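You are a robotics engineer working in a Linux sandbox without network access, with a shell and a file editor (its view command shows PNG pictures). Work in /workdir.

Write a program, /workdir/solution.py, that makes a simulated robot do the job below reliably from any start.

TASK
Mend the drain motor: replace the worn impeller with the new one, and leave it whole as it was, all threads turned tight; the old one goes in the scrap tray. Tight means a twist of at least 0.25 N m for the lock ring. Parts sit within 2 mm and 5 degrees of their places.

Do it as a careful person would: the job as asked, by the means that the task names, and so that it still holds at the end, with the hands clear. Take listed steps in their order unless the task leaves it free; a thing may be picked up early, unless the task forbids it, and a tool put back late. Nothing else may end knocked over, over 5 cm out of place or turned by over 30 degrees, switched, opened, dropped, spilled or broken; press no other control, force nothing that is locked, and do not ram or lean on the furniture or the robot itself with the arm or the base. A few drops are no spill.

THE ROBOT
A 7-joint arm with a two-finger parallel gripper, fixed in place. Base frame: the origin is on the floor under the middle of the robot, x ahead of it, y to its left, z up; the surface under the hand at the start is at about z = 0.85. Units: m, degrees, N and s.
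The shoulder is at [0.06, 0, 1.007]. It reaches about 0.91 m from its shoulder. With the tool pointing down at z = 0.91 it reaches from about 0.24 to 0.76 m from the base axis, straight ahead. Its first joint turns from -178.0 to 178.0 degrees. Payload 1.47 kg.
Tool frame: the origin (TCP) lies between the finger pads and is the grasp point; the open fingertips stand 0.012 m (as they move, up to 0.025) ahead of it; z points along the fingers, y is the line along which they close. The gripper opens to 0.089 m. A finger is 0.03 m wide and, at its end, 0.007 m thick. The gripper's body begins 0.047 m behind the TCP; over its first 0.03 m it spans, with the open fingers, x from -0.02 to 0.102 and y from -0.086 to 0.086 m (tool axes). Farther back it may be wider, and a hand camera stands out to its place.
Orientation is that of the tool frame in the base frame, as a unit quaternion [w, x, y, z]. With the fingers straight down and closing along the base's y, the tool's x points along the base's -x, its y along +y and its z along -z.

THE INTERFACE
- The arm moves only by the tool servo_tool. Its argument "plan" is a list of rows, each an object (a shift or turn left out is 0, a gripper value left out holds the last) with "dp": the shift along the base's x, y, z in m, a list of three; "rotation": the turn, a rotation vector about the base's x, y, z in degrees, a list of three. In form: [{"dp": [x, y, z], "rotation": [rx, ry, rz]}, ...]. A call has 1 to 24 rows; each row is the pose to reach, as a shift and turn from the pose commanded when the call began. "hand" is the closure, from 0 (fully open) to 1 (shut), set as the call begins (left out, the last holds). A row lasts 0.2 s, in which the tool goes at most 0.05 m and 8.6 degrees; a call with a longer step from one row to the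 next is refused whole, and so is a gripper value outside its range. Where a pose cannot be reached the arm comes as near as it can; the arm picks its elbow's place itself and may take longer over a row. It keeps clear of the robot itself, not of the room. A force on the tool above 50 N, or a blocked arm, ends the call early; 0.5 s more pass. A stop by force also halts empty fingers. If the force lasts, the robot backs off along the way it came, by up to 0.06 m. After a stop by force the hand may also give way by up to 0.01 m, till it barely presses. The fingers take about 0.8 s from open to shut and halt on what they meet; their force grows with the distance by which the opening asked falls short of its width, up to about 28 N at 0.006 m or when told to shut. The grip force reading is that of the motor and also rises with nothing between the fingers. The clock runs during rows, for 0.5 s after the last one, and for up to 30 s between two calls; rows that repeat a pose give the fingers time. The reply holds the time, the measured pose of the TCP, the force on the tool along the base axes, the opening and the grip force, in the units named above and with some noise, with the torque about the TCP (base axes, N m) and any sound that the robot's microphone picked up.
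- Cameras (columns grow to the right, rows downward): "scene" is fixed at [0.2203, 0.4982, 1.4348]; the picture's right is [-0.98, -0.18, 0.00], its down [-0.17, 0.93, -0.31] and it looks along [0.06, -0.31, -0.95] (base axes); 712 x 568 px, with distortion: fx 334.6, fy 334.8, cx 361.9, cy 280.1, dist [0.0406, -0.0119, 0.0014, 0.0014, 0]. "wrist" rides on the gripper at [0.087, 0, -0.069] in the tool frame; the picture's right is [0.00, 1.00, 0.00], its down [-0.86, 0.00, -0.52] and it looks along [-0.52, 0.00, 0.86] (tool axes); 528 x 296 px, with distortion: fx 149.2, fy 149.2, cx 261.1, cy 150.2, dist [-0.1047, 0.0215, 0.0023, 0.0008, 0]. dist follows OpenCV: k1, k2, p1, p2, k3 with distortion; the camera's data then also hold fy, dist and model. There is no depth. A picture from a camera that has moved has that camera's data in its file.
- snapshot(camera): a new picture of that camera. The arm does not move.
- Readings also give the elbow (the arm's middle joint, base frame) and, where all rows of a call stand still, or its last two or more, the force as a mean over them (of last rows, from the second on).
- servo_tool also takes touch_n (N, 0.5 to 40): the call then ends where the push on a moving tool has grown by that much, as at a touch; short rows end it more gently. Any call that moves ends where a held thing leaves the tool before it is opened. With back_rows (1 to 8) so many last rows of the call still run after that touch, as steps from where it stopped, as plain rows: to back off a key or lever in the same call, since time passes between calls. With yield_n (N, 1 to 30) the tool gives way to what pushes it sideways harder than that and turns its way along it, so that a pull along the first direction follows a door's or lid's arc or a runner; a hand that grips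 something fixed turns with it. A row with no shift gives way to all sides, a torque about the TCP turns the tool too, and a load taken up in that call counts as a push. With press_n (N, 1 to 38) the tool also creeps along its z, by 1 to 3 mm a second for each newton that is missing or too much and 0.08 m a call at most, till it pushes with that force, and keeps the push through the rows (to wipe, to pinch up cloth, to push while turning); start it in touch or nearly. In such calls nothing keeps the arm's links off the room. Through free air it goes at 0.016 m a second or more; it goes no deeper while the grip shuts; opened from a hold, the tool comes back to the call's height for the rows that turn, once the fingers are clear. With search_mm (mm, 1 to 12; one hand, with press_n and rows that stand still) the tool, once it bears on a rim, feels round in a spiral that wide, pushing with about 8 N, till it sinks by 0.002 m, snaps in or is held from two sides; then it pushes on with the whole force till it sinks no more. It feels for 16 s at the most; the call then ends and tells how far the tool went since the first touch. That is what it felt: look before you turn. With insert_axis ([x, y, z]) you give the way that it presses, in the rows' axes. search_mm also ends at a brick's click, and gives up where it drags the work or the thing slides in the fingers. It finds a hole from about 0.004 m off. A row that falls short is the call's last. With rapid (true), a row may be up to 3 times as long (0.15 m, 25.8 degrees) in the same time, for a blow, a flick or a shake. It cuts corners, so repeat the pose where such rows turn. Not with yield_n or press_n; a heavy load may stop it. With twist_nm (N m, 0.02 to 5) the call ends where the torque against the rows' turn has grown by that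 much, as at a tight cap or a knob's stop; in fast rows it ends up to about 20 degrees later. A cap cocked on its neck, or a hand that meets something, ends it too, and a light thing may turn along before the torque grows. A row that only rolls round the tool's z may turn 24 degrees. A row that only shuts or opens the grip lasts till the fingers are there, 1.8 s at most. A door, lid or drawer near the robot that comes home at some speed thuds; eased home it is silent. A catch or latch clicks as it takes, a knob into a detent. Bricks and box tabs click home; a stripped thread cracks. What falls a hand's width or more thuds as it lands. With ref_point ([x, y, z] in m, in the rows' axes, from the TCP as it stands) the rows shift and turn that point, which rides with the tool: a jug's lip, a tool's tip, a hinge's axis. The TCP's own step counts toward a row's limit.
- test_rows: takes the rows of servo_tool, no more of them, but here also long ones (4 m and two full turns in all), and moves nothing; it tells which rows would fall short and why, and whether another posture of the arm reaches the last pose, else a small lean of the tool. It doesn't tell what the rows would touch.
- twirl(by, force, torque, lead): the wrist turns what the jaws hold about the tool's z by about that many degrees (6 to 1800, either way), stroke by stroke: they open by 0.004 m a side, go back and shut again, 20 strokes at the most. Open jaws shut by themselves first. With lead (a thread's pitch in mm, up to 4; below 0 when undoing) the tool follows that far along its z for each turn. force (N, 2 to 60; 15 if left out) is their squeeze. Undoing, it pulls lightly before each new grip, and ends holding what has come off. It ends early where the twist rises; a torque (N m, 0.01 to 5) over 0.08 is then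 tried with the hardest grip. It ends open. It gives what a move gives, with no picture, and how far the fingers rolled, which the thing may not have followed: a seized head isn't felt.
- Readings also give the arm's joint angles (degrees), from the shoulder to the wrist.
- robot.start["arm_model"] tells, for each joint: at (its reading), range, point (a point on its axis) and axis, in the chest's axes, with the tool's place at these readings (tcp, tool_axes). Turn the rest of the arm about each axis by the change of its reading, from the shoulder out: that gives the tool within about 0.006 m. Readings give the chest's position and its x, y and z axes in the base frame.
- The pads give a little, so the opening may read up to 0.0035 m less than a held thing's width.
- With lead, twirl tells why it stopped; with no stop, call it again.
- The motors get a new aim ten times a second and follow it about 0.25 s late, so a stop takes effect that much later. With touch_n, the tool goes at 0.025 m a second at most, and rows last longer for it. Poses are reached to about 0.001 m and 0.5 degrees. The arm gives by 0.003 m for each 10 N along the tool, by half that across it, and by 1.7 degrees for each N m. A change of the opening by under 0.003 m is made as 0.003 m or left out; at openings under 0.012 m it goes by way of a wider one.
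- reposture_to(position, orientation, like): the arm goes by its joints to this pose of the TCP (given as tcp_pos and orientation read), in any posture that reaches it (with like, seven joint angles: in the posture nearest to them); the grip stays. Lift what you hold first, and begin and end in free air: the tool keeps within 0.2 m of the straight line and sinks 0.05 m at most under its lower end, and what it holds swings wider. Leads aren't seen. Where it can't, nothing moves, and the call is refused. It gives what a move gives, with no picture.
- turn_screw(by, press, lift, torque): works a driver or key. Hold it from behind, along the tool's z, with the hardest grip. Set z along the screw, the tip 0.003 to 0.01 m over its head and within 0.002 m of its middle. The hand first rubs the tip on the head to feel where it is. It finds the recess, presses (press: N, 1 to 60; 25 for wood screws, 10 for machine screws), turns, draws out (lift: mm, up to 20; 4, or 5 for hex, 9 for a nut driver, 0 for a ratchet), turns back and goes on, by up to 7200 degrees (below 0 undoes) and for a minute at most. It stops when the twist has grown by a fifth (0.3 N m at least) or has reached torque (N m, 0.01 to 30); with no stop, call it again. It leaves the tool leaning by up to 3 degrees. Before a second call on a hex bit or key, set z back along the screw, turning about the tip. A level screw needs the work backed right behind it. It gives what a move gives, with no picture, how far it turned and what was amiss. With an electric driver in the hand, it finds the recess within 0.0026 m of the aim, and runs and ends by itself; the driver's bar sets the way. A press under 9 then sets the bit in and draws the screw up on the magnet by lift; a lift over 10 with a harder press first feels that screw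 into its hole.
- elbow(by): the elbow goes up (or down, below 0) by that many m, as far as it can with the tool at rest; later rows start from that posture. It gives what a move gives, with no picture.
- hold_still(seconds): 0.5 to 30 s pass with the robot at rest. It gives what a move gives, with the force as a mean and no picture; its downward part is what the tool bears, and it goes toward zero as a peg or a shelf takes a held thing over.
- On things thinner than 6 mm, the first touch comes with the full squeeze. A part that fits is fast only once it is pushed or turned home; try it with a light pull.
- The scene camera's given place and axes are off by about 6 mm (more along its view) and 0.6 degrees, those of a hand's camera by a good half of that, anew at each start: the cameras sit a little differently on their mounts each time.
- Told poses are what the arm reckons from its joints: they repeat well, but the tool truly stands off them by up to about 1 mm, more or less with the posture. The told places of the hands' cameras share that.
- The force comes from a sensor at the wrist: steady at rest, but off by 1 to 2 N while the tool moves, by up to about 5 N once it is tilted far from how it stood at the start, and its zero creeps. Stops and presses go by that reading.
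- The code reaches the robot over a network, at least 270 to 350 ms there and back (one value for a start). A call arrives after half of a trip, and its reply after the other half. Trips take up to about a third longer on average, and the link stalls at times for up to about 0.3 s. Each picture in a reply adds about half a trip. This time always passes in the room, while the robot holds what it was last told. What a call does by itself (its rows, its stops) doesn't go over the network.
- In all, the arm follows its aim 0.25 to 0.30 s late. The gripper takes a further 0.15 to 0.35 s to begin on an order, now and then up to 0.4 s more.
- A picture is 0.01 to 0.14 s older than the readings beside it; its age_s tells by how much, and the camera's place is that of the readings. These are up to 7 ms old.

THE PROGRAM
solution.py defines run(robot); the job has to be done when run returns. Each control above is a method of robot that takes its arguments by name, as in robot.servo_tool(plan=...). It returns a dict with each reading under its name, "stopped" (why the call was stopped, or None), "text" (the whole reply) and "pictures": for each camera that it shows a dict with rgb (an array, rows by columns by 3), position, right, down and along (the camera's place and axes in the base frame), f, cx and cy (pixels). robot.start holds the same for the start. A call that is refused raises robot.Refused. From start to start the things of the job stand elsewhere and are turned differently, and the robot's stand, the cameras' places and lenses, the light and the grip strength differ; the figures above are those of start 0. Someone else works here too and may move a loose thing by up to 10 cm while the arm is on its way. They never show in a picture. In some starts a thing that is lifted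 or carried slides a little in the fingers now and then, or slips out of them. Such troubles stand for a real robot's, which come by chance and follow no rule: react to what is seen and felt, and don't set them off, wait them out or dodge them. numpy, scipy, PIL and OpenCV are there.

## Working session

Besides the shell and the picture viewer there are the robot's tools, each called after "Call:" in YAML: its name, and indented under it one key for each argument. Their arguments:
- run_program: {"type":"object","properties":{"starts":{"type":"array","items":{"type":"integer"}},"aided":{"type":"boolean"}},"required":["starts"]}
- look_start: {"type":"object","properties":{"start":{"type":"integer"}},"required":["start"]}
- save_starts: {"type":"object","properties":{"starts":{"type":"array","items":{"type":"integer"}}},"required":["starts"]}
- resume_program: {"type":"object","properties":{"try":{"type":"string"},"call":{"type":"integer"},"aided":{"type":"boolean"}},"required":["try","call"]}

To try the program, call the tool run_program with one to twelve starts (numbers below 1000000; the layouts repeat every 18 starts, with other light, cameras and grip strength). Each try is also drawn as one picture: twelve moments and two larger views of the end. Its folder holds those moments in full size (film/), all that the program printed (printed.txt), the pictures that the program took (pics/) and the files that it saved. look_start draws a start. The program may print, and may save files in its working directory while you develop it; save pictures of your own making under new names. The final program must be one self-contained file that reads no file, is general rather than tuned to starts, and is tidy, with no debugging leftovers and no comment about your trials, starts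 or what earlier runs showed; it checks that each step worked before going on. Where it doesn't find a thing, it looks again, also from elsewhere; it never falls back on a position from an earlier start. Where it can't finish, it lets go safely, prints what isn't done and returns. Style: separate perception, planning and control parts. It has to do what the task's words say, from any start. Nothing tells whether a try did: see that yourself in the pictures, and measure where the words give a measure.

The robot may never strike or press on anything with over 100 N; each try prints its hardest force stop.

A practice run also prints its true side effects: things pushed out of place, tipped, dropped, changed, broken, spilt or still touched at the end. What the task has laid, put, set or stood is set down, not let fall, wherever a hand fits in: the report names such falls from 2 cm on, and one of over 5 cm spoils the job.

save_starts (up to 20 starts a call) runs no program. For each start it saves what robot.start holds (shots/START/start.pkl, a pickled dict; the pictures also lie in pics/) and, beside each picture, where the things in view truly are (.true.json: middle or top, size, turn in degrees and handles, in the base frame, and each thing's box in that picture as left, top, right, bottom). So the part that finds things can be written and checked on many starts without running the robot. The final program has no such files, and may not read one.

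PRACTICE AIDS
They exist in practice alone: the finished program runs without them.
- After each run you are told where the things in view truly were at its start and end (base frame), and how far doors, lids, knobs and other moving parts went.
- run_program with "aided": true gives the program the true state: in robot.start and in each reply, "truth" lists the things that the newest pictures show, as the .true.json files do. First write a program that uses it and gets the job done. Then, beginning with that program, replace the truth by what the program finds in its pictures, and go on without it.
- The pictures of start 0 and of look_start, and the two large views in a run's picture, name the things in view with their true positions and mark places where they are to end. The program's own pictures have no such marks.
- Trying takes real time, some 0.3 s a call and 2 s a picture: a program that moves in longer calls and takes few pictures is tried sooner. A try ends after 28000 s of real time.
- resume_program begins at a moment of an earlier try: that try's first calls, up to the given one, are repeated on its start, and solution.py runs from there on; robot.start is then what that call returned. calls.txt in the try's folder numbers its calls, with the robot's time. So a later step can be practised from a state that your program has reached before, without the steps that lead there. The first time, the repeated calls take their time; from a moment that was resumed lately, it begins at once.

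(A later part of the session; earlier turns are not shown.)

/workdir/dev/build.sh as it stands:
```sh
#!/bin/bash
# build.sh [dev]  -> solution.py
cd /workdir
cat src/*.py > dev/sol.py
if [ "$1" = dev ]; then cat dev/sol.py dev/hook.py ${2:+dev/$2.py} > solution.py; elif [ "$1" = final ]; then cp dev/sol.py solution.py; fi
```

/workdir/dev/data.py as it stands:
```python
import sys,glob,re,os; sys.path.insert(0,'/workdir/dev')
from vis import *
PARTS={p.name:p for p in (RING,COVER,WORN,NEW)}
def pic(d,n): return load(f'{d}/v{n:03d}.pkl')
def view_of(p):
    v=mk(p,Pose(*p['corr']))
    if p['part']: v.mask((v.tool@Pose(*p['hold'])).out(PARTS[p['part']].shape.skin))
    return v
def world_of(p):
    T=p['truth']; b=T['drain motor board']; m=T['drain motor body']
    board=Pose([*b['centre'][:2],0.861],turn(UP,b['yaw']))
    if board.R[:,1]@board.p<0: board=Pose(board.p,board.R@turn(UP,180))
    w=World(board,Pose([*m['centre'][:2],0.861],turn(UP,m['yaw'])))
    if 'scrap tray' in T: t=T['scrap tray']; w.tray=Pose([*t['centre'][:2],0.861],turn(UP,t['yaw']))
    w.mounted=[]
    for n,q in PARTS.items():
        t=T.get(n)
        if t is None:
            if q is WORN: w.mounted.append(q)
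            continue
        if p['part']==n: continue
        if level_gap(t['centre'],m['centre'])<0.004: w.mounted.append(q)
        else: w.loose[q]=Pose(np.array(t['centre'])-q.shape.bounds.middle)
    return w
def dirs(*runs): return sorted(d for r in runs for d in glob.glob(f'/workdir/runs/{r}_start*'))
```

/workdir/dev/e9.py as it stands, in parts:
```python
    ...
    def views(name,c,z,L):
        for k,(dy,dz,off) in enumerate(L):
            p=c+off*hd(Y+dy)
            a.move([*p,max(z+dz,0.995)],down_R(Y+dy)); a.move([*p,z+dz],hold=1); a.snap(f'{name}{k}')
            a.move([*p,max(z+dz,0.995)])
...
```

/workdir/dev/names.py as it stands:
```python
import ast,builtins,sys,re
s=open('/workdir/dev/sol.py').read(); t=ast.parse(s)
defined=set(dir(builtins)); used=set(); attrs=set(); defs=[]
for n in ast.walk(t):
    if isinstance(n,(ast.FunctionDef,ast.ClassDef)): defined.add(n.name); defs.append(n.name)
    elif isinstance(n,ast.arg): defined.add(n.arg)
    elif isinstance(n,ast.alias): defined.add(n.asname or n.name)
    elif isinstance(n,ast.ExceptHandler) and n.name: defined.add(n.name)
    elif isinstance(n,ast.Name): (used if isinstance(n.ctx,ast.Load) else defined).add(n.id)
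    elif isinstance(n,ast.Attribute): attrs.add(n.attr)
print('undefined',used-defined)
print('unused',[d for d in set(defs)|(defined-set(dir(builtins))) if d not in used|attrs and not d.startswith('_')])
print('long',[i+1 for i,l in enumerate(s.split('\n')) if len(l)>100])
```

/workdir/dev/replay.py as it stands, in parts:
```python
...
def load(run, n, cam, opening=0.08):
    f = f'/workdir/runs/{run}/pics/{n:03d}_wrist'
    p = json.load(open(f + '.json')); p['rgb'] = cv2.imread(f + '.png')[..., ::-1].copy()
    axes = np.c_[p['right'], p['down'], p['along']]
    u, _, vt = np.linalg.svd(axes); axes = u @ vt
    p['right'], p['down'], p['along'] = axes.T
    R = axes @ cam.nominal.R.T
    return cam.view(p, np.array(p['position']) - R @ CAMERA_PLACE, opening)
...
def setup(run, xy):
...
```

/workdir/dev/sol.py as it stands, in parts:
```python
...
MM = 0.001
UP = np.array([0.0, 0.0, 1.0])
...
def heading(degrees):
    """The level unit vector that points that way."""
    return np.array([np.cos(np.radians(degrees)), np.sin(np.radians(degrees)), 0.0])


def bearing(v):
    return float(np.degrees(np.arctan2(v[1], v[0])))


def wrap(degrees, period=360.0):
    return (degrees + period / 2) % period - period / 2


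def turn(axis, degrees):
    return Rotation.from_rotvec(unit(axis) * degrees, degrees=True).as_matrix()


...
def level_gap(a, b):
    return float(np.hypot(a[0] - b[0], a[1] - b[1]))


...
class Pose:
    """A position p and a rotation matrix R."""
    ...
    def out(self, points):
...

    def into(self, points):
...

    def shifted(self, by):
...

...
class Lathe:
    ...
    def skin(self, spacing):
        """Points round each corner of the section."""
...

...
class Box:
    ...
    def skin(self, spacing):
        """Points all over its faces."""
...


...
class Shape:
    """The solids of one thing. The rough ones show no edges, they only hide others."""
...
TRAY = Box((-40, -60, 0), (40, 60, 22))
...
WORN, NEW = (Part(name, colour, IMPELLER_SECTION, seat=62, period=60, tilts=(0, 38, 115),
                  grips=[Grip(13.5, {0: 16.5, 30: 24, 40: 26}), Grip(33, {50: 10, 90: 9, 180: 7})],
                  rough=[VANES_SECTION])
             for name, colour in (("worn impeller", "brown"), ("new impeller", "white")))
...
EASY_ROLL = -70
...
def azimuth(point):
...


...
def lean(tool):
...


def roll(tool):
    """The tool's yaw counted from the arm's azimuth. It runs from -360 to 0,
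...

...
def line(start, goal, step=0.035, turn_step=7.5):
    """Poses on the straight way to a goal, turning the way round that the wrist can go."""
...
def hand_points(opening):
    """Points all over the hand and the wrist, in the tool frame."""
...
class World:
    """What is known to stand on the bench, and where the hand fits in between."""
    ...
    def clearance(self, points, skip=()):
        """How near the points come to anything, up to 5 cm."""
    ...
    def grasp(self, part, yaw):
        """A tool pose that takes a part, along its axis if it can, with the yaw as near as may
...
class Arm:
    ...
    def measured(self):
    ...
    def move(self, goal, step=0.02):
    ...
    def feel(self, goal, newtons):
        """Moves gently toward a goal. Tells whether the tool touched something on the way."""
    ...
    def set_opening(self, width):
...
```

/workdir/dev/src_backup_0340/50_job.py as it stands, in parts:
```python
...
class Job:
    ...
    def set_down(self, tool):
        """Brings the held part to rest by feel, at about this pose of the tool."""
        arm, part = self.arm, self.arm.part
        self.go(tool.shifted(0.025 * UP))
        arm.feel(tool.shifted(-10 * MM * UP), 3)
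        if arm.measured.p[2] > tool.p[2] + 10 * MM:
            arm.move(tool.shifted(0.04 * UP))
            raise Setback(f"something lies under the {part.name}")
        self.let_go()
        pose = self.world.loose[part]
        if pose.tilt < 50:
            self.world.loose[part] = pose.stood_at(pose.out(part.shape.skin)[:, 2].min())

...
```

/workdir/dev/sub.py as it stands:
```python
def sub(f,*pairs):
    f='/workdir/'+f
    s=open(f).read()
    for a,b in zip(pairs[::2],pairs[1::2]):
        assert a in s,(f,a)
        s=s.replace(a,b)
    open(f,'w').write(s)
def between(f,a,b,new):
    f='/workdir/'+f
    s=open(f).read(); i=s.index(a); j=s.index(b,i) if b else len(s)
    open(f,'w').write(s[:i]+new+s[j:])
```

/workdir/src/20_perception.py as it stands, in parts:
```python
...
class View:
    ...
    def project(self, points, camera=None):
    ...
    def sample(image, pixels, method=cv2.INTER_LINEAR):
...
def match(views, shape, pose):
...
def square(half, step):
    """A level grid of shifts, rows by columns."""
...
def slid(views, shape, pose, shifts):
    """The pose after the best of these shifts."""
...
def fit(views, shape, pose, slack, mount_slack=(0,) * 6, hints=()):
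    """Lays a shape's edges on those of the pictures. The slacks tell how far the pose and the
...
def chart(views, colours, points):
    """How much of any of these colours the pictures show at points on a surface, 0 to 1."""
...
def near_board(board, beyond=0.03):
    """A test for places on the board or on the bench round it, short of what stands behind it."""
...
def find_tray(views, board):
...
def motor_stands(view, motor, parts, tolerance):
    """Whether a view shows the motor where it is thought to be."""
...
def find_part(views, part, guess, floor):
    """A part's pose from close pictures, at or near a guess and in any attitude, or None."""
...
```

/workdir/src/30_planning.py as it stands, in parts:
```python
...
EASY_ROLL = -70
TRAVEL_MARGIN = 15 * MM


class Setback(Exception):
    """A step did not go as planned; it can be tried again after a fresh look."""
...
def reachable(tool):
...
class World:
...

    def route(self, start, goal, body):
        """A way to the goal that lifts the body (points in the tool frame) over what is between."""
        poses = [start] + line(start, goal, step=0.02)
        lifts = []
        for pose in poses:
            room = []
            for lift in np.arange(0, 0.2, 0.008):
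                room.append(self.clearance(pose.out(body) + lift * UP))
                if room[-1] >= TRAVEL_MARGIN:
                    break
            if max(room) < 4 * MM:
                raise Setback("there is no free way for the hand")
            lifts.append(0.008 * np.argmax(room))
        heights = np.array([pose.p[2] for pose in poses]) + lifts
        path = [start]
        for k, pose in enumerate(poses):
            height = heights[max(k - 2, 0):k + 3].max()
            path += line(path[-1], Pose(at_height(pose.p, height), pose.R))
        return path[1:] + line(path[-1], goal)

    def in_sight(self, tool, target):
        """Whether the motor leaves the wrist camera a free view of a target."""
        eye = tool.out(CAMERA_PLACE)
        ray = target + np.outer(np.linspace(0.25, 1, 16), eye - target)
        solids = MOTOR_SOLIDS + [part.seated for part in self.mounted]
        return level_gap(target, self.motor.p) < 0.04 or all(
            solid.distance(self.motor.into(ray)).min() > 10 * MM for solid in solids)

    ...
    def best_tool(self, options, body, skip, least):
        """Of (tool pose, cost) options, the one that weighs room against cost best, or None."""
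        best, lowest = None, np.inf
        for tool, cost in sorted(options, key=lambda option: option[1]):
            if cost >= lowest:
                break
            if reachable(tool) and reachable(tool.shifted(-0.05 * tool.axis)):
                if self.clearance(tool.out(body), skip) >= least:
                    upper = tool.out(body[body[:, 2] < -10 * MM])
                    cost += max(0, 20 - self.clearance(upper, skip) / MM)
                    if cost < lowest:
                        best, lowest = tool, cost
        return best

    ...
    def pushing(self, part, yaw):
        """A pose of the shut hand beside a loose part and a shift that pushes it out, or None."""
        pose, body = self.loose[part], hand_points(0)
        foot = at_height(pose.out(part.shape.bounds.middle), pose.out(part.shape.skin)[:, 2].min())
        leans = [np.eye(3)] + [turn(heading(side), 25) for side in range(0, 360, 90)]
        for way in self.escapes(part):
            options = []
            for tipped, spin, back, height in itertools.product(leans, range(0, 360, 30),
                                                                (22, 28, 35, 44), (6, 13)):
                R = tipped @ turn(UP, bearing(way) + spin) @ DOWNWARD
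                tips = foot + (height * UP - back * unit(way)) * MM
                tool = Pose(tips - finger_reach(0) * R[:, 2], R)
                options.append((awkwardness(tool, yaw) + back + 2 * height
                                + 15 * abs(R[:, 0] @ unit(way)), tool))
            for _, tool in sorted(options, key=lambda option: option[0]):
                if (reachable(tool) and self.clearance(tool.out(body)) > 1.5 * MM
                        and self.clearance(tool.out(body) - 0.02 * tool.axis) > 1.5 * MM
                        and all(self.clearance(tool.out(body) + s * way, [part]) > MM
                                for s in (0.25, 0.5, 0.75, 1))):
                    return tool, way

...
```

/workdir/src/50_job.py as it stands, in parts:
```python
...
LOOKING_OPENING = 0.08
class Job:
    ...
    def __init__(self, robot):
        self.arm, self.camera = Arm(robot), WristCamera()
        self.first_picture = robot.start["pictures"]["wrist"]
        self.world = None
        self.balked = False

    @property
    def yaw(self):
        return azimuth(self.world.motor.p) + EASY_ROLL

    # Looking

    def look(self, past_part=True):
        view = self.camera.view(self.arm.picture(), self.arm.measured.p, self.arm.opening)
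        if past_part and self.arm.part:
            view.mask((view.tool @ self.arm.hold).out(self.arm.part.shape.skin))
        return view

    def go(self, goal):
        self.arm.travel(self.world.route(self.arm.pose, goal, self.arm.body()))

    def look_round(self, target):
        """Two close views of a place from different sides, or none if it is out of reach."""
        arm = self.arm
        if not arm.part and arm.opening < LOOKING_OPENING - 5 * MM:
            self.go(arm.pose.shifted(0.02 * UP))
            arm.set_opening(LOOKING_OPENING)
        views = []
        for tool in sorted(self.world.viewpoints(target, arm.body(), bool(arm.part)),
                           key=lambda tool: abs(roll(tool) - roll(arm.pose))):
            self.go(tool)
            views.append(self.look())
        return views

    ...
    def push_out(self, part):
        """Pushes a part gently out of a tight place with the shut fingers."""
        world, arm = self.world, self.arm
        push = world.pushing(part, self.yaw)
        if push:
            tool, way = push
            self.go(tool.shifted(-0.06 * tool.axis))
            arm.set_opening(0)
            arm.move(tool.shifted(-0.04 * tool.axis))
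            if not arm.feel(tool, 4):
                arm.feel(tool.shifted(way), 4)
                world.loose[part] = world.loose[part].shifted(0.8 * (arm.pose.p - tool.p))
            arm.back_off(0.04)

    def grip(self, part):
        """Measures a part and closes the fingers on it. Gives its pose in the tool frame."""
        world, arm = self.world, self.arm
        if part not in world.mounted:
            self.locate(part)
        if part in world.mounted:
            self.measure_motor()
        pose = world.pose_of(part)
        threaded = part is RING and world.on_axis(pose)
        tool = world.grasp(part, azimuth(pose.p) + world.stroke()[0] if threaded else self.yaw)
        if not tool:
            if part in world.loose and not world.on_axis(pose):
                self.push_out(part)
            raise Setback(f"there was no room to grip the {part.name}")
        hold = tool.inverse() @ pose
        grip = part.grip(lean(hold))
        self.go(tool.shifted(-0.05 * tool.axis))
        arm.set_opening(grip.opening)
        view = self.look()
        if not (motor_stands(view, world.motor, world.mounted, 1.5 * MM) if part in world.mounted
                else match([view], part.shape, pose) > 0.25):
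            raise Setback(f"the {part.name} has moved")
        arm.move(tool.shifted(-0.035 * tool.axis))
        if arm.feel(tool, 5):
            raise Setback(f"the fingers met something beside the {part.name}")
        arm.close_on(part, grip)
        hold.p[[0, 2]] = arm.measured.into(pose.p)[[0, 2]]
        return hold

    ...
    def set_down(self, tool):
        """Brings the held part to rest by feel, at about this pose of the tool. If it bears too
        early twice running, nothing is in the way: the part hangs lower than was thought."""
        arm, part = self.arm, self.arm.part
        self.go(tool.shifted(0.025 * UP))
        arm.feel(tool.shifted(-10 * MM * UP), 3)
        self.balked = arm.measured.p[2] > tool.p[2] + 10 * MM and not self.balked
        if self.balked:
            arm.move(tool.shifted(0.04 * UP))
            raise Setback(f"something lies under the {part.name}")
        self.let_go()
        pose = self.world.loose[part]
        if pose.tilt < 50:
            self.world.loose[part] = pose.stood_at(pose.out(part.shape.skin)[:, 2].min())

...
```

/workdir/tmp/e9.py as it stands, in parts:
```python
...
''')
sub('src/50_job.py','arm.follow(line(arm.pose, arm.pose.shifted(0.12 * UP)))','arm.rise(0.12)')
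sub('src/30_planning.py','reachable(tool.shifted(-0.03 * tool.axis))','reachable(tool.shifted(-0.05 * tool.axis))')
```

```bash
cd /workdir && cat > /tmp/t.py <<'EOF'
import sys; sys.path.insert(0,'/workdir/dev')
from sub import *
between('src/20_perception.py','def find_tray(','def turned_motor','''def find_tray(views, board):
    """The tray as a patch of its size that is red at the levels of both its foot and its rim,
    borne out by its edges, or None."""
    cell, shape = 2 * MM, Shape([TRAY])
    points = board.p + square(0.5, cell)
    red = np.minimum(*(chart(views, ["red"], points + z * UP) for z in (0, TRAY.high[2]))) > 0.4
    for patch in cv2.findContours(red.astype(np.uint8), cv2.RETR_EXTERNAL, cv2.CHAIN_APPROX_NONE)[0]:
        middle, sides, yaw = cv2.minAreaRect(patch)
        if (np.abs(np.sort(sides) * cell - 2 * TRAY.half[:2]).max() < 14 * MM
                and cv2.contourArea(patch) > 0.65 * np.prod(sides)):
            tray = Pose(points[0, 0] + cell * np.array([*middle, 0]),
                        turn(UP, yaw + 90 * (sides[0] > sides[1])))
            tray = fit(views, shape, tray, (3, 3, 0, 0, 0, 3))[0]
            if near_board(board)(tray.p) and match(views, shape, tray) > 0.5:
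                return tray


''')
EOF
python /tmp/t.py; dev/build.sh; cd dev; cat > traybench.py <<'EOF'
from data import *
import multiprocessing as mp, pickle
cv2.setNumThreads(1)
def one(a):
    d,n=a; p=pic(d,n)
    try: w=world_of(p)
    except KeyError: return None
    if not w.tray: return None
    v=view_of(p); tray=find_tray([v],w.board)
    pts=w.tray.out(TRAY.skin(0.01)); vis=(v.sample(v.clear,v.project(pts))*(v.camera.into(pts)[:,2]>0.02)).mean()
    e=(level_gap(tray.p,w.tray.p)/MM,abs(wrap(bearing(tray.R[:,0])-bearing(w.tray.R[:,0]),180)),match([v],Shape([TRAY]),tray)) if tray else (np.nan,)*3
    return d[-12:],n,*e,vis,np.linalg.norm(v.camera.p-w.tray.p),v.camera.p[2]-0.861
if __name__=='__main__':
    jobs=[(d,n) for d in dirs('018','020','026','028','029','030') for n in range(8,min(70,len(glob.glob(d+'/v*.pkl'))+1))][::int(sys.argv[1])]
    with mp.Pool(2) as P: R=[r for r in P.map(one,jobs) if r]
    pickle.dump(R,open('/tmp/tray.pkl','wb'))
    F=[r for r in R if np.isfinite(r[2])]
    print(len(R),'found',len(F),'err',np.percentile([r[2] for r in F],[50,90,99,100]).round(1),'yaw',np.percentile([r[3] for r in F],[50,90,99,100]).round(1),'match',np.percentile([r[4] for r in F],[0,5,50]).round(2))
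    for r in sorted(F,key=lambda r:-r[2])[:6]: print('worst',r[0],r[1],np.round(r[2:],2))
    V=[r for r in R if r[5]>0.95 and r[6]<0.33]; M=[r for r in V if not np.isfinite(r[2])]
    print('well visible',len(V),'missed',len(M))
    for r in M[:10]: print(r[0],r[1],np.round(r[5:],2))
EOF
export OMP_NUM_THREADS=1 OPENBLAS_NUM_THREADS=1; time timeout 570 python traybench.py 2
```

```text
1006 found 335 err [  3.    4.9   6.8 441. ] yaw [ 0.4  1.2  4.4 12.7] match [0.52 0.6  0.73]
worst s/020_start7 47 [440.98  12.7    0.55   0.75   0.34   0.17]
worst 030_start334 48 [9.66 0.14 0.84 0.9  0.51 0.14]
worst 029_start304 14 [8.39 1.12 0.65 0.89 0.4  0.21]
worst s/020_start3 51 [6.77 0.48 0.58 1.   0.41 0.28]
worst 030_start322 14 [6.72 1.44 0.6  0.85 0.4  0.21]
worst 029_start305 23 [6.72 4.59 0.58 0.67 0.37 0.23]
well visible 167 missed 20
/018_start11 46 [1.   0.32 0.22]
/018_start11 52 [1.   0.32 0.22]
/018_start17 45 [1.   0.33 0.21]
s/020_start3 57 [0.97 0.3  0.13]
s/020_start6 49 [0.97 0.33 0.2 ]
s/020_start7 35 [1.   0.32 0.19]
s/020_start7 43 [1.   0.28 0.15]
s/020_start7 49 [1.   0.29 0.17]
s/020_start7 55 [1.   0.29 0.17]
s/020_start8 36 [0.99 0.33 0.2 ]
real	0m48.387s
user	1m22.996s
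sys	0m10.754s
```

```bash
cd /workdir/dev && cat > /tmp/r.py <<'EOF'
import sys; sys.path.insert(0,'/workdir/dev')
from data import *
ims=[]
for d,n in [('018_start11',46),('018_start17',45),('020_start3',57),('020_start6',49),('020_start7',35),('020_start8',36),('020_start7',47)]:
    p=pic('/workdir/runs/'+d,n); v=view_of(p); w=world_of(p)
    t=find_tray([v],w.board) or w.tray
    pts=t.p+square(0.11,0.002)
    rgb=v.sample(v.rgb,v.project(pts+0.011*UP)).astype(np.uint8)[...,::-1]
    red=np.minimum(*(chart([v],["red"],pts+z*UP) for z in (0,0.022)))>0.4
    for c in cv2.findContours(red.astype(np.uint8),0,1)[0]:
        m,s,y=cv2.minAreaRect(c)
        if s[0]>15: print(d,n,np.round(np.sort(s)*2),round(cv2.contourArea(c)/np.prod(s),2),round(match([v],Shape([TRAY]),slid([v],Shape([TRAY]),t,square(0.004,0.001))),2), w.board.into(t.p).round(2))
    ims.append(cv2.resize(np.vstack([rgb,np.dstack([red*255]*3).astype(np.uint8)]),None,fx=2,fy=2))
cv2.imwrite('/tmp/m.png',np.hstack(ims))
EOF
python /tmp/r.py
```

```text
018_start11 46 [ 78. 116.] 0.64 0.64 [ 0.11 -0.06  0.  ]
018_start17 45 [ 83. 111.] 0.59 0.81 [ 0.24 -0.04  0.  ]
020_start3 57 [51. 73.] 0.79 0.75 [0.23 0.   0.  ]
020_start3 57 [52. 66.] 0.72 0.75 [0.23 0.   0.  ]
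020_start6 49 [51. 76.] 0.72 0.79 [0.23 0.   0.  ]
020_start6 49 [56. 72.] 0.73 0.79 [0.23 0.   0.  ]
020_start7 35 [49. 77.] 0.78 0.73 [ 0.21 -0.03  0.  ]
020_start7 35 [49. 76.] 0.81 0.73 [ 0.21 -0.03  0.  ]
020_start8 36 [59. 72.] 0.65 0.83 [ 0.23 -0.    0.  ]
020_start8 36 [51. 71.] 0.8 0.83 [ 0.23 -0.    0.  ]
020_start7 47 [ 85. 108.] 0.67 0.57 [-0.08 -0.36  0.  ]
```

View /tmp/m.png

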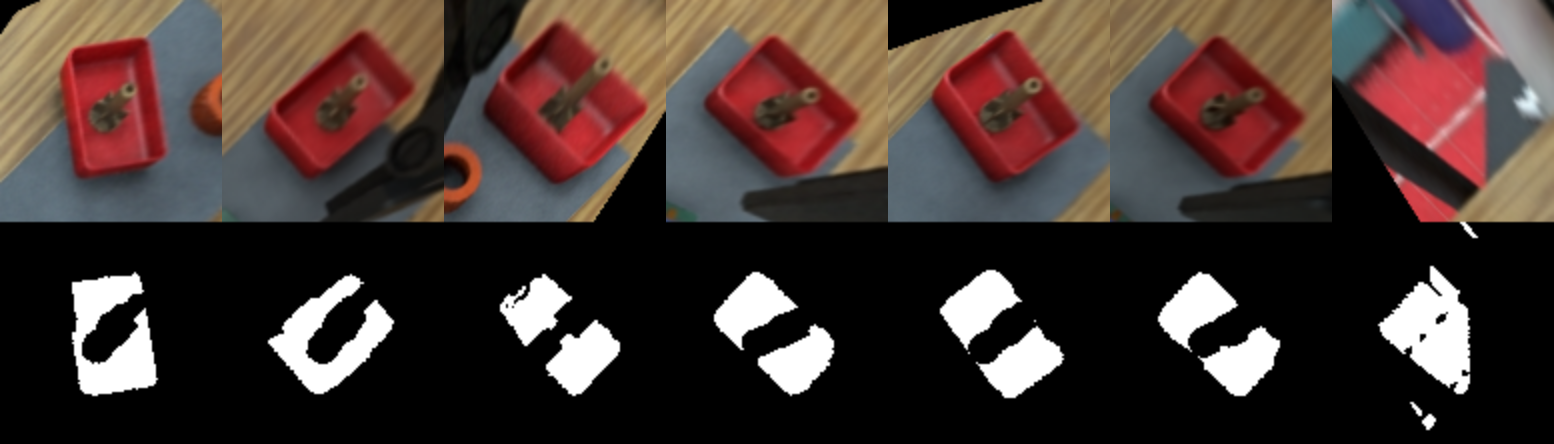

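```bash
cd /workdir && cat > /tmp/t.py <<'EOF'
import sys; sys.path.insert(0,'/workdir/dev')
from sub import *
between('src/20_perception.py','    red = np.minimum(*(chart','            tray = Pose(points','''    red = np.minimum(*(cv2.morphologyEx(np.uint8(chart(views, ["red"], points + z * UP) > 0.4),
                                        cv2.MORPH_CLOSE, gap) for z in (0, TRAY.high[2])))
    for patch in cv2.findContours(red, cv2.RETR_EXTERNAL, cv2.CHAIN_APPROX_NONE)[0]:
        middle, sides, yaw = cv2.minAreaRect(patch)
        if (np.abs(np.sort(sides) * cell - 2 * TRAY.half[:2]).max() < 14 * MM
                and cv2.contourArea(patch) > 0.8 * np.prod(sides)):
''')
sub('src/20_perception.py','''    points = board.p + square(0.5, cell)
''','''    points, gap = board.p + square(0.5, cell), cv2.getStructuringElement(cv2.MORPH_ELLIPSE, (19, 19))
'''.replace("    points, gap = board.p + square(0.5, cell), cv2.getStructuringElement(cv2.MORPH_ELLIPSE, (19, 19))\n","    points = board.p + square(0.5, cell)\n    gap = cv2.getStructuringElement(cv2.MORPH_ELLIPSE, (19, 19))\n"))
EOF
python /tmp/t.py; dev/build.sh; cd dev; export OMP_NUM_THREADS=1 OPENBLAS_NUM_THREADS=1; time timeout 570 python traybench.py 1
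cat > /tmp/r.py <<'EOF'
import pickle,glob,re,numpy as np,collections
R={(r[0].split('/')[-1][-10:],r[1]):r for r in pickle.load(open('/tmp/tray.pkl','rb'))}
C=collections.Counter()
for d in glob.glob('/workdir/runs/02[689]_*')+glob.glob('/workdir/runs/030_*'):
    k=d.split('/')[-1][-10:]
    for l in open(d+'/log.txt'):
        m=re.match(r"\[\d+s v(\d+)\] (calibrate|locate \['worn)",l)
        if m:
            n=int(m[1]); ns=(n+1,n+2) if m[2]=='calibrate' else (n-1,n)
            rs=[R.get((k,i)) for i in ns]
            if all(rs): C[m[2],tuple(bool(np.isfinite(r[2])) for r in rs)]+=1
for k in sorted(C): print(k,C[k])
EOF
python /tmp/r.py
```

```text
2012 found 808 err [3.3 5.2 6.8 9.7] yaw [0.4 1.1 4.8 6.9] match [0.5  0.58 0.72]
worst 030_start334 48 [9.66 0.14 0.84 0.9  0.51 0.14]
worst 029_start304 14 [8.39 1.12 0.65 0.89 0.4  0.21]
worst s/020_start3 24 [7.23 0.23 0.59 1.   0.41 0.28]
worst s/020_start3 62 [7.15 0.25 0.56 1.   0.41 0.28]
worst s/028_start2 42 [7.06 0.17 0.79 0.93 0.35 0.13]
worst s/020_start3 36 [6.95 0.5  0.53 1.   0.41 0.28]
well visible 345 missed 11
/018_start11 46 [1.   0.32 0.22]
s/020_start4 44 [1.   0.26 0.16]
030_start331 28 [0.95 0.18 0.14]
030_start331 29 [0.98 0.17 0.14]
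030_start331 39 [0.97 0.18 0.08]
030_start331 46 [0.97 0.18 0.08]
030_start331 50 [1.   0.31 0.28]
030_start331 53 [0.97 0.18 0.08]
030_start331 60 [0.97 0.18 0.08]
030_start331 64 [1.   0.31 0.28]
('calibrate', (False, False)) 10
('calibrate', (False, True)) 1
('calibrate', (True, True)) 16
("locate ['worn", (False, False)) 6
("locate ['worn", (False, True)) 3
("locate ['worn", (True, True)) 61
real	1m52.177s
user	3m12.014s
sys	0m27.223s
```

```bash
cd /workdir && cat > /tmp/t.py <<'EOF'
import sys; sys.path.insert(0,'/workdir/dev')
from sub import *
sub('src/20_perception.py','cv2.contourArea(patch) > 0.8 * np.prod(sides)','cv2.contourArea(cv2.convexHull(patch)) > 0.84 * np.prod(sides)')
EOF
python /tmp/t.py; dev/build.sh; cd dev; export OMP_NUM_THREADS=1 OPENBLAS_NUM_THREADS=1; time timeout 570 python traybench.py 1; python /tmp/r.py
cat > /tmp/r2.py <<'EOF'
import sys; sys.path.insert(0,'/workdir/dev')
from data import *
for n in (28,29,39,50,64):
    p=pic('/workdir/runs/030_start331',n); v=view_of(p); w=world_of(p); t=w.tray
    pts=t.p+square(0.11,0.002); gap = cv2.getStructuringElement(cv2.MORPH_ELLIPSE, (19, 19))
    red=np.minimum(*(cv2.morphologyEx(np.uint8(chart([v],["red"],pts+z*UP)>0.4),cv2.MORPH_CLOSE,gap) for z in (0,0.022)))
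    for c in cv2.findContours(red,0,1)[0]:
        m,s,y=cv2.minAreaRect(c)
        if s[0]>15: print(n,np.round(np.sort(s)*2),round(cv2.contourArea(cv2.convexHull(c))/np.prod(s),2),round(match([v],Shape([TRAY]),slid([v],Shape([TRAY]),t,square(0.004,0.001))),2))
EOF
python /tmp/r2.py
```

```text
2012 found 925 err [3.3 5.2 6.8 9.7] yaw [0.4 1.1 5.7 8.6] match [0.5  0.58 0.72]
worst 030_start334 48 [9.66 0.14 0.84 0.9  0.51 0.14]
worst 029_start304 14 [8.39 1.12 0.65 0.89 0.4  0.21]
worst /018_start10 41 [8.15 0.47 0.73 0.88 0.42 0.14]
worst s/020_start3 49 [7.84 0.07 0.55 0.81 0.35 0.14]
worst s/020_start3 24 [7.23 0.23 0.59 1.   0.41 0.28]
worst s/020_start3 62 [7.15 0.25 0.56 1.   0.41 0.28]
well visible 345 missed 0
('calibrate', (False, False)) 10
('calibrate', (False, True)) 1
('calibrate', (True, True)) 16
("locate ['worn", (False, False)) 6
("locate ['worn", (False, True)) 3
("locate ['worn", (True, True)) 61
28 [ 79. 121.] 0.95 0.86
29 [ 79. 120.] 0.97 0.79
39 [ 71. 119.] 0.93 0.79
50 [ 81. 123.] 0.96 0.86
64 [ 80. 123.] 0.95 0.85
real	1m57.358s
user	3m20.120s
sys	0m28.624s
```

```bash
cd /workdir/dev && python names.py; cat > /tmp/r.py <<'EOF'
import sys; sys.path.insert(0,'/workdir/dev')
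from data import *
d='/workdir/runs/030_start325'
ps=[pic(d,43),pic(d,44)]; w=world_of(ps[1]); views=[view_of(p) for p in ps]
pose=find_part(views,NEW,w.loose[NEW],w.floor); w.loose[NEW]=pose
print(pose.p,pose.tilt,w.motor.into(pose.p),w.board.into(pose.p),w.mounted)
yaw=azimuth(w.motor.p)+EASY_ROLL
tool=w.grasp(NEW,yaw); print(tool.p,tool.axis,lean(tool),roll(tool),roll(views[1].tool))
body=hand_points(0.08); goal=tool.shifted(-0.05*tool.axis)
for q in [views[1].tool]+line(views[1].tool,goal,step=0.02):
    print(round(roll(q)),round(lean(q)),[round(w.clearance(q.out(body)+l*UP)*1000) for l in (0,0.02,0.05,0.1,0.19)],end='; ')
EOF
python /tmp/r.py
```

```text
undefined set()
unused []
long []
[0.41 0.28 0.87] 0.0 [-0.04  0.02  0.01] [ 0.01 -0.01  0.01] []
[0.41 0.29 0.91] [ 0.   -0.34 -0.94] 20.00000000000037 -128.85189818259113 -118.18847063470855
-118 0 [23, 33, 50, 50, 50]; -121 4 [24, 37, 50, 50, 50]; -123 8 [27, 42, 50, 47, 44]; -126 12 [30, 42, 42, 42, 37]; -128 16 [28, 28, 28, 28, 28]; -131 20 [16, 16, 16, 16, 16]; 
```

```bash
cd /workdir/dev && cat >> /tmp/r.py <<'EOF'
print()
from replay import setup
cam,w2=setup('030_start325',(0.42,0.23)); w2.mounted=[]; w2.tray=w.tray; w2.loose=w.loose
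print(w2.board.p,bearing(w2.board.R[:,0]),w.board.p,bearing(w.board.R[:,0]))
for ww in [w2]+[World(w.board.shifted(s*w.board.R[:,1]),w.motor) for s in (-0.015,-0.008,0.008)]:
    ww.mounted=[]; ww.loose=w.loose
    tool=ww.grasp(NEW,yaw); goal=tool.shifted(-0.05*tool.axis)
    print(tool.axis,round(lean(tool)),round(roll(tool)),[round(ww.clearance(q.out(body))*1000) for q in line(views[1].tool,goal,step=0.02)],round(ww.clearance(tool.out(hand_points(0.03)),[NEW])*1000))
EOF
python /tmp/r.py | tail -5
```

```text
[0.411 0.285 0.861] -44.0 [0.408 0.287 0.861] -45.00000000000001
[-0.056 -0.337 -0.94 ] 20 -139 [25, 28, 31, 24, 16, 3] 2
[ 0.004 -0.342 -0.94 ] 20 -309 [27, 25, 19, 14, 11, 8, 8, 8, 5, 4, 5, 6, 8, 9, 10, 11, 13, 14, 17, 20, 18, 16, 14, 12, 9, 7, 5, 4, 1] 1
[ 0.004 -0.342 -0.94 ] 20 -129 [24, 27, 28, 20, 8] 1
[-0.056 -0.337 -0.94 ] 20 -139 [25, 27, 30, 32, 24, 11] 2
```

```bash
cd /workdir && cat > /tmp/t.py <<'EOF'
import sys; sys.path.insert(0,'/workdir/dev')
from sub import *
sub('src/30_planning.py',
'''    def route(self, start, goal, body):
''','''    def hop(self, start, goal, body):
''',
'''    def in_sight(self, tool, target):''','''    def route(self, start, goal, body):
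        """A hop to the goal or, with no room to turn there, hops by way of the near side."""
        try:
            return self.hop(start, goal, body)
        except Setback:
            near = [end.shifted(0.06 * UP - 0.08 * heading(azimuth(end.p))) for end in (start, goal)]
            return [pose for ends in zip([start] + near, near + [goal])
                    for pose in self.hop(*ends, body)]

    def accessible(self, tool, body, skip, least):
        """Whether the hand has room at a pose, and on its way there along the fingers."""
        return (reachable(tool) and reachable(tool.shifted(-APPROACH * tool.axis))
                and all(self.clearance(tool.out(body) - back * tool.axis, skip) >= room
                        for back, room in ((0, least), (APPROACH / 2, least), (APPROACH, 5 * MM))))

    def in_sight(self, tool, target):'''.replace("            near = [end.shifted(0.06 * UP - 0.08 * heading(azimuth(end.p))) for end in (start, goal)]\n","            near = [end.shifted(0.06 * UP - 0.08 * heading(azimuth(end.p)))\n                    for end in (start, goal)]\n"),
'''TRAVEL_MARGIN = 15 * MM
''','''TRAVEL_MARGIN = 15 * MM
APPROACH = 50 * MM
''',
'''            if reachable(tool) and reachable(tool.shifted(-0.05 * tool.axis)):
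                if self.clearance(tool.out(body), skip) >= least:
                    upper = tool.out(body[body[:, 2] < -10 * MM])
                    cost += max(0, 20 - self.clearance(upper, skip) / MM)
                    if cost < lowest:
                        best, lowest = tool, cost
''','''            if self.accessible(tool, body, skip, least):
                upper = tool.out(body[body[:, 2] < -10 * MM])
                cost += max(0, 20 - self.clearance(upper, skip) / MM)
                if cost < lowest:
                    best, lowest = tool, cost
''',
'''                if (reachable(tool) and self.clearance(tool.out(body)) > 1.5 * MM
                        and self.clearance(tool.out(body) - 0.02 * tool.axis) > 1.5 * MM
''','''                if (self.accessible(tool, body, (), 1.5 * MM)
''')
sub('src/50_job.py',
'''        self.balked = False

''','''        self.doubts = {}

''',
'''    # Looking
''','''    def doubt(self, matter, amiss):
        """Whether to break off over something that seems amiss. Not twice running: by then it
        has been looked into, and the arm goes on by feel."""
        self.doubts[matter] = amiss and not self.doubts.get(matter)
        return self.doubts[matter]

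    # Looking
''',
'''    def look_round(self, target):''','''    def open_to(self, width):
        """Sets the empty fingers' opening from a little higher up, as their tips move in an arc."""
        self.go(self.arm.pose.shifted(0.02 * UP))
        self.arm.set_opening(width)

    def look_round(self, target):''',
'''            self.go(arm.pose.shifted(0.02 * UP))
            arm.set_opening(LOOKING_OPENING)
''','''            self.open_to(LOOKING_OPENING)
''',
'''            self.go(tool.shifted(-0.06 * tool.axis))
            arm.set_opening(0)
            arm.move(tool.shifted(-0.04 * tool.axis))
''','''            self.open_to(0)
            self.go(tool.shifted(-APPROACH * tool.axis))
''',
'''        self.go(tool.shifted(-0.05 * tool.axis))
        arm.set_opening(grip.opening)
        view = self.look()
        if not (motor_stands(view, world.motor, world.mounted, 1.5 * MM) if part in world.mounted
                else match([view], part.shape, pose) > 0.25):
            raise Setback(f"the {part.name} has moved")
''','''        self.open_to(grip.opening)
        self.go(tool.shifted(-APPROACH * tool.axis))
        view = self.look()
        there = (motor_stands(view, world.motor, world.mounted, 1.5 * MM) if part in world.mounted
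                 else match([view], part.shape, pose) > 0.25)
        if self.doubt("place", not there):
            raise Setback(f"the {part.name} has moved")
''',
'''        """Brings the held part to rest by feel, at about this pose of the tool. If it bears too
        early twice running, nothing is in the way: the part hangs lower than was thought."""
''','''        """Brings the held part to rest by feel, at about this pose of the tool."""
''',
'''        self.balked = arm.measured.p[2] > tool.p[2] + 10 * MM and not self.balked
        if self.balked:
''','''        if self.doubt("height", arm.measured.p[2] > tool.p[2] + 10 * MM):
''')
EOF
python /tmp/t.py; dev/build.sh; python dev/names.py; python /tmp/r.py | tail -4
```

```text
undefined set()
unused []
long []
[0.41 0.28 0.87] 0.0 [-0.04  0.02  0.01] [ 0.01 -0.01  0.01] []
[0.41 0.29 0.91] [ 0.   -0.34 -0.94] 20.00000000000037 -128.85189818259113 -118.18847063470855
-118 0 [23, 33, 50, 50, 50]; -121 4 [24, 37, 50, 50, 50]; -123 8 [27, 42, 50, 47, 44]; -126 12 [30, 42, 42, 42, 37]; -128 16 [28, 28, 28, 28, 28]; -131 20 [16, 16, 16, 16, 16]; 
[0.411 0.285 0.861] -44.0 [0.408 0.287 0.861] -45.00000000000001Traceback (most recent call last):
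  File "/tmp/r.py", line 18, in <module>
    tool=ww.grasp(NEW,yaw); goal=tool.shifted(-0.05*tool.axis)
                                 ^^^^^^^^^^^^
AttributeError: 'NoneType' object has no attribute 'shifted'
```

```bash
cd /workdir && ls && wc -l src/*.py && cat dev/build.sh && cat /tmp/r.py
```

```text
dev
pics
runs
shots
solution.py
src
start0
tmp
  248 src/10_geometry.py
  107 src/15_things.py
  446 src/20_perception.py
  376 src/30_planning.py
  139 src/40_control.py
  505 src/50_job.py
 1821 total
#!/bin/bash
# build.sh [dev]  -> solution.py
cd /workdir
cat src/*.py > dev/sol.py
if [ "$1" = dev ]; then cat dev/sol.py dev/hook.py ${2:+dev/$2.py} > solution.py; elif [ "$1" = final ]; then cp dev/sol.py solution.py; fi
import sys; sys.path.insert(0,'/workdir/dev')
from data import *
d='/workdir/runs/030_start325'
ps=[pic(d,43),pic(d,44)]; w=world_of(ps[1]); views=[view_of(p) for p in ps]
pose=find_part(views,NEW,w.loose[NEW],w.floor); w.loose[NEW]=pose
print(pose.p,pose.tilt,w.motor.into(pose.p),w.board.into(pose.p),w.mounted)
yaw=azimuth(w.motor.p)+EASY_ROLL
tool=w.grasp(NEW,yaw); print(tool.p,tool.axis,lean(tool),roll(tool),roll(views[1].tool))
body=hand_points(0.08); goal=tool.shifted(-0.05*tool.axis)
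for q in [views[1].tool]+line(views[1].tool,goal,step=0.02):
    print(round(roll(q)),round(lean(q)),[round(w.clearance(q.out(body)+l*UP)*1000) for l in (0,0.02,0.05,0.1,0.19)],end='; ')
print()
from replay import setup
cam,w2=setup('030_start325',(0.42,0.23)); w2.mounted=[]; w2.tray=w.tray; w2.loose=w.loose
print(w2.board.p,bearing(w2.board.R[:,0]),w.board.p,bearing(w.board.R[:,0]))
for ww in [w2]+[World(w.board.shifted(s*w.board.R[:,1]),w.motor) for s in (-0.015,-0.008,0.008)]:
    ww.mounted=[]; ww.loose=w.loose
    tool=ww.grasp(NEW,yaw); goal=tool.shifted(-0.05*tool.axis)
    print(tool.axis,round(lean(tool)),round(roll(tool)),[round(ww.clearance(q.out(body))*1000) for q in line(views[1].tool,goal,step=0.02)],round(ww.clearance(tool.out(hand_points(0.03)),[NEW])*1000))
```

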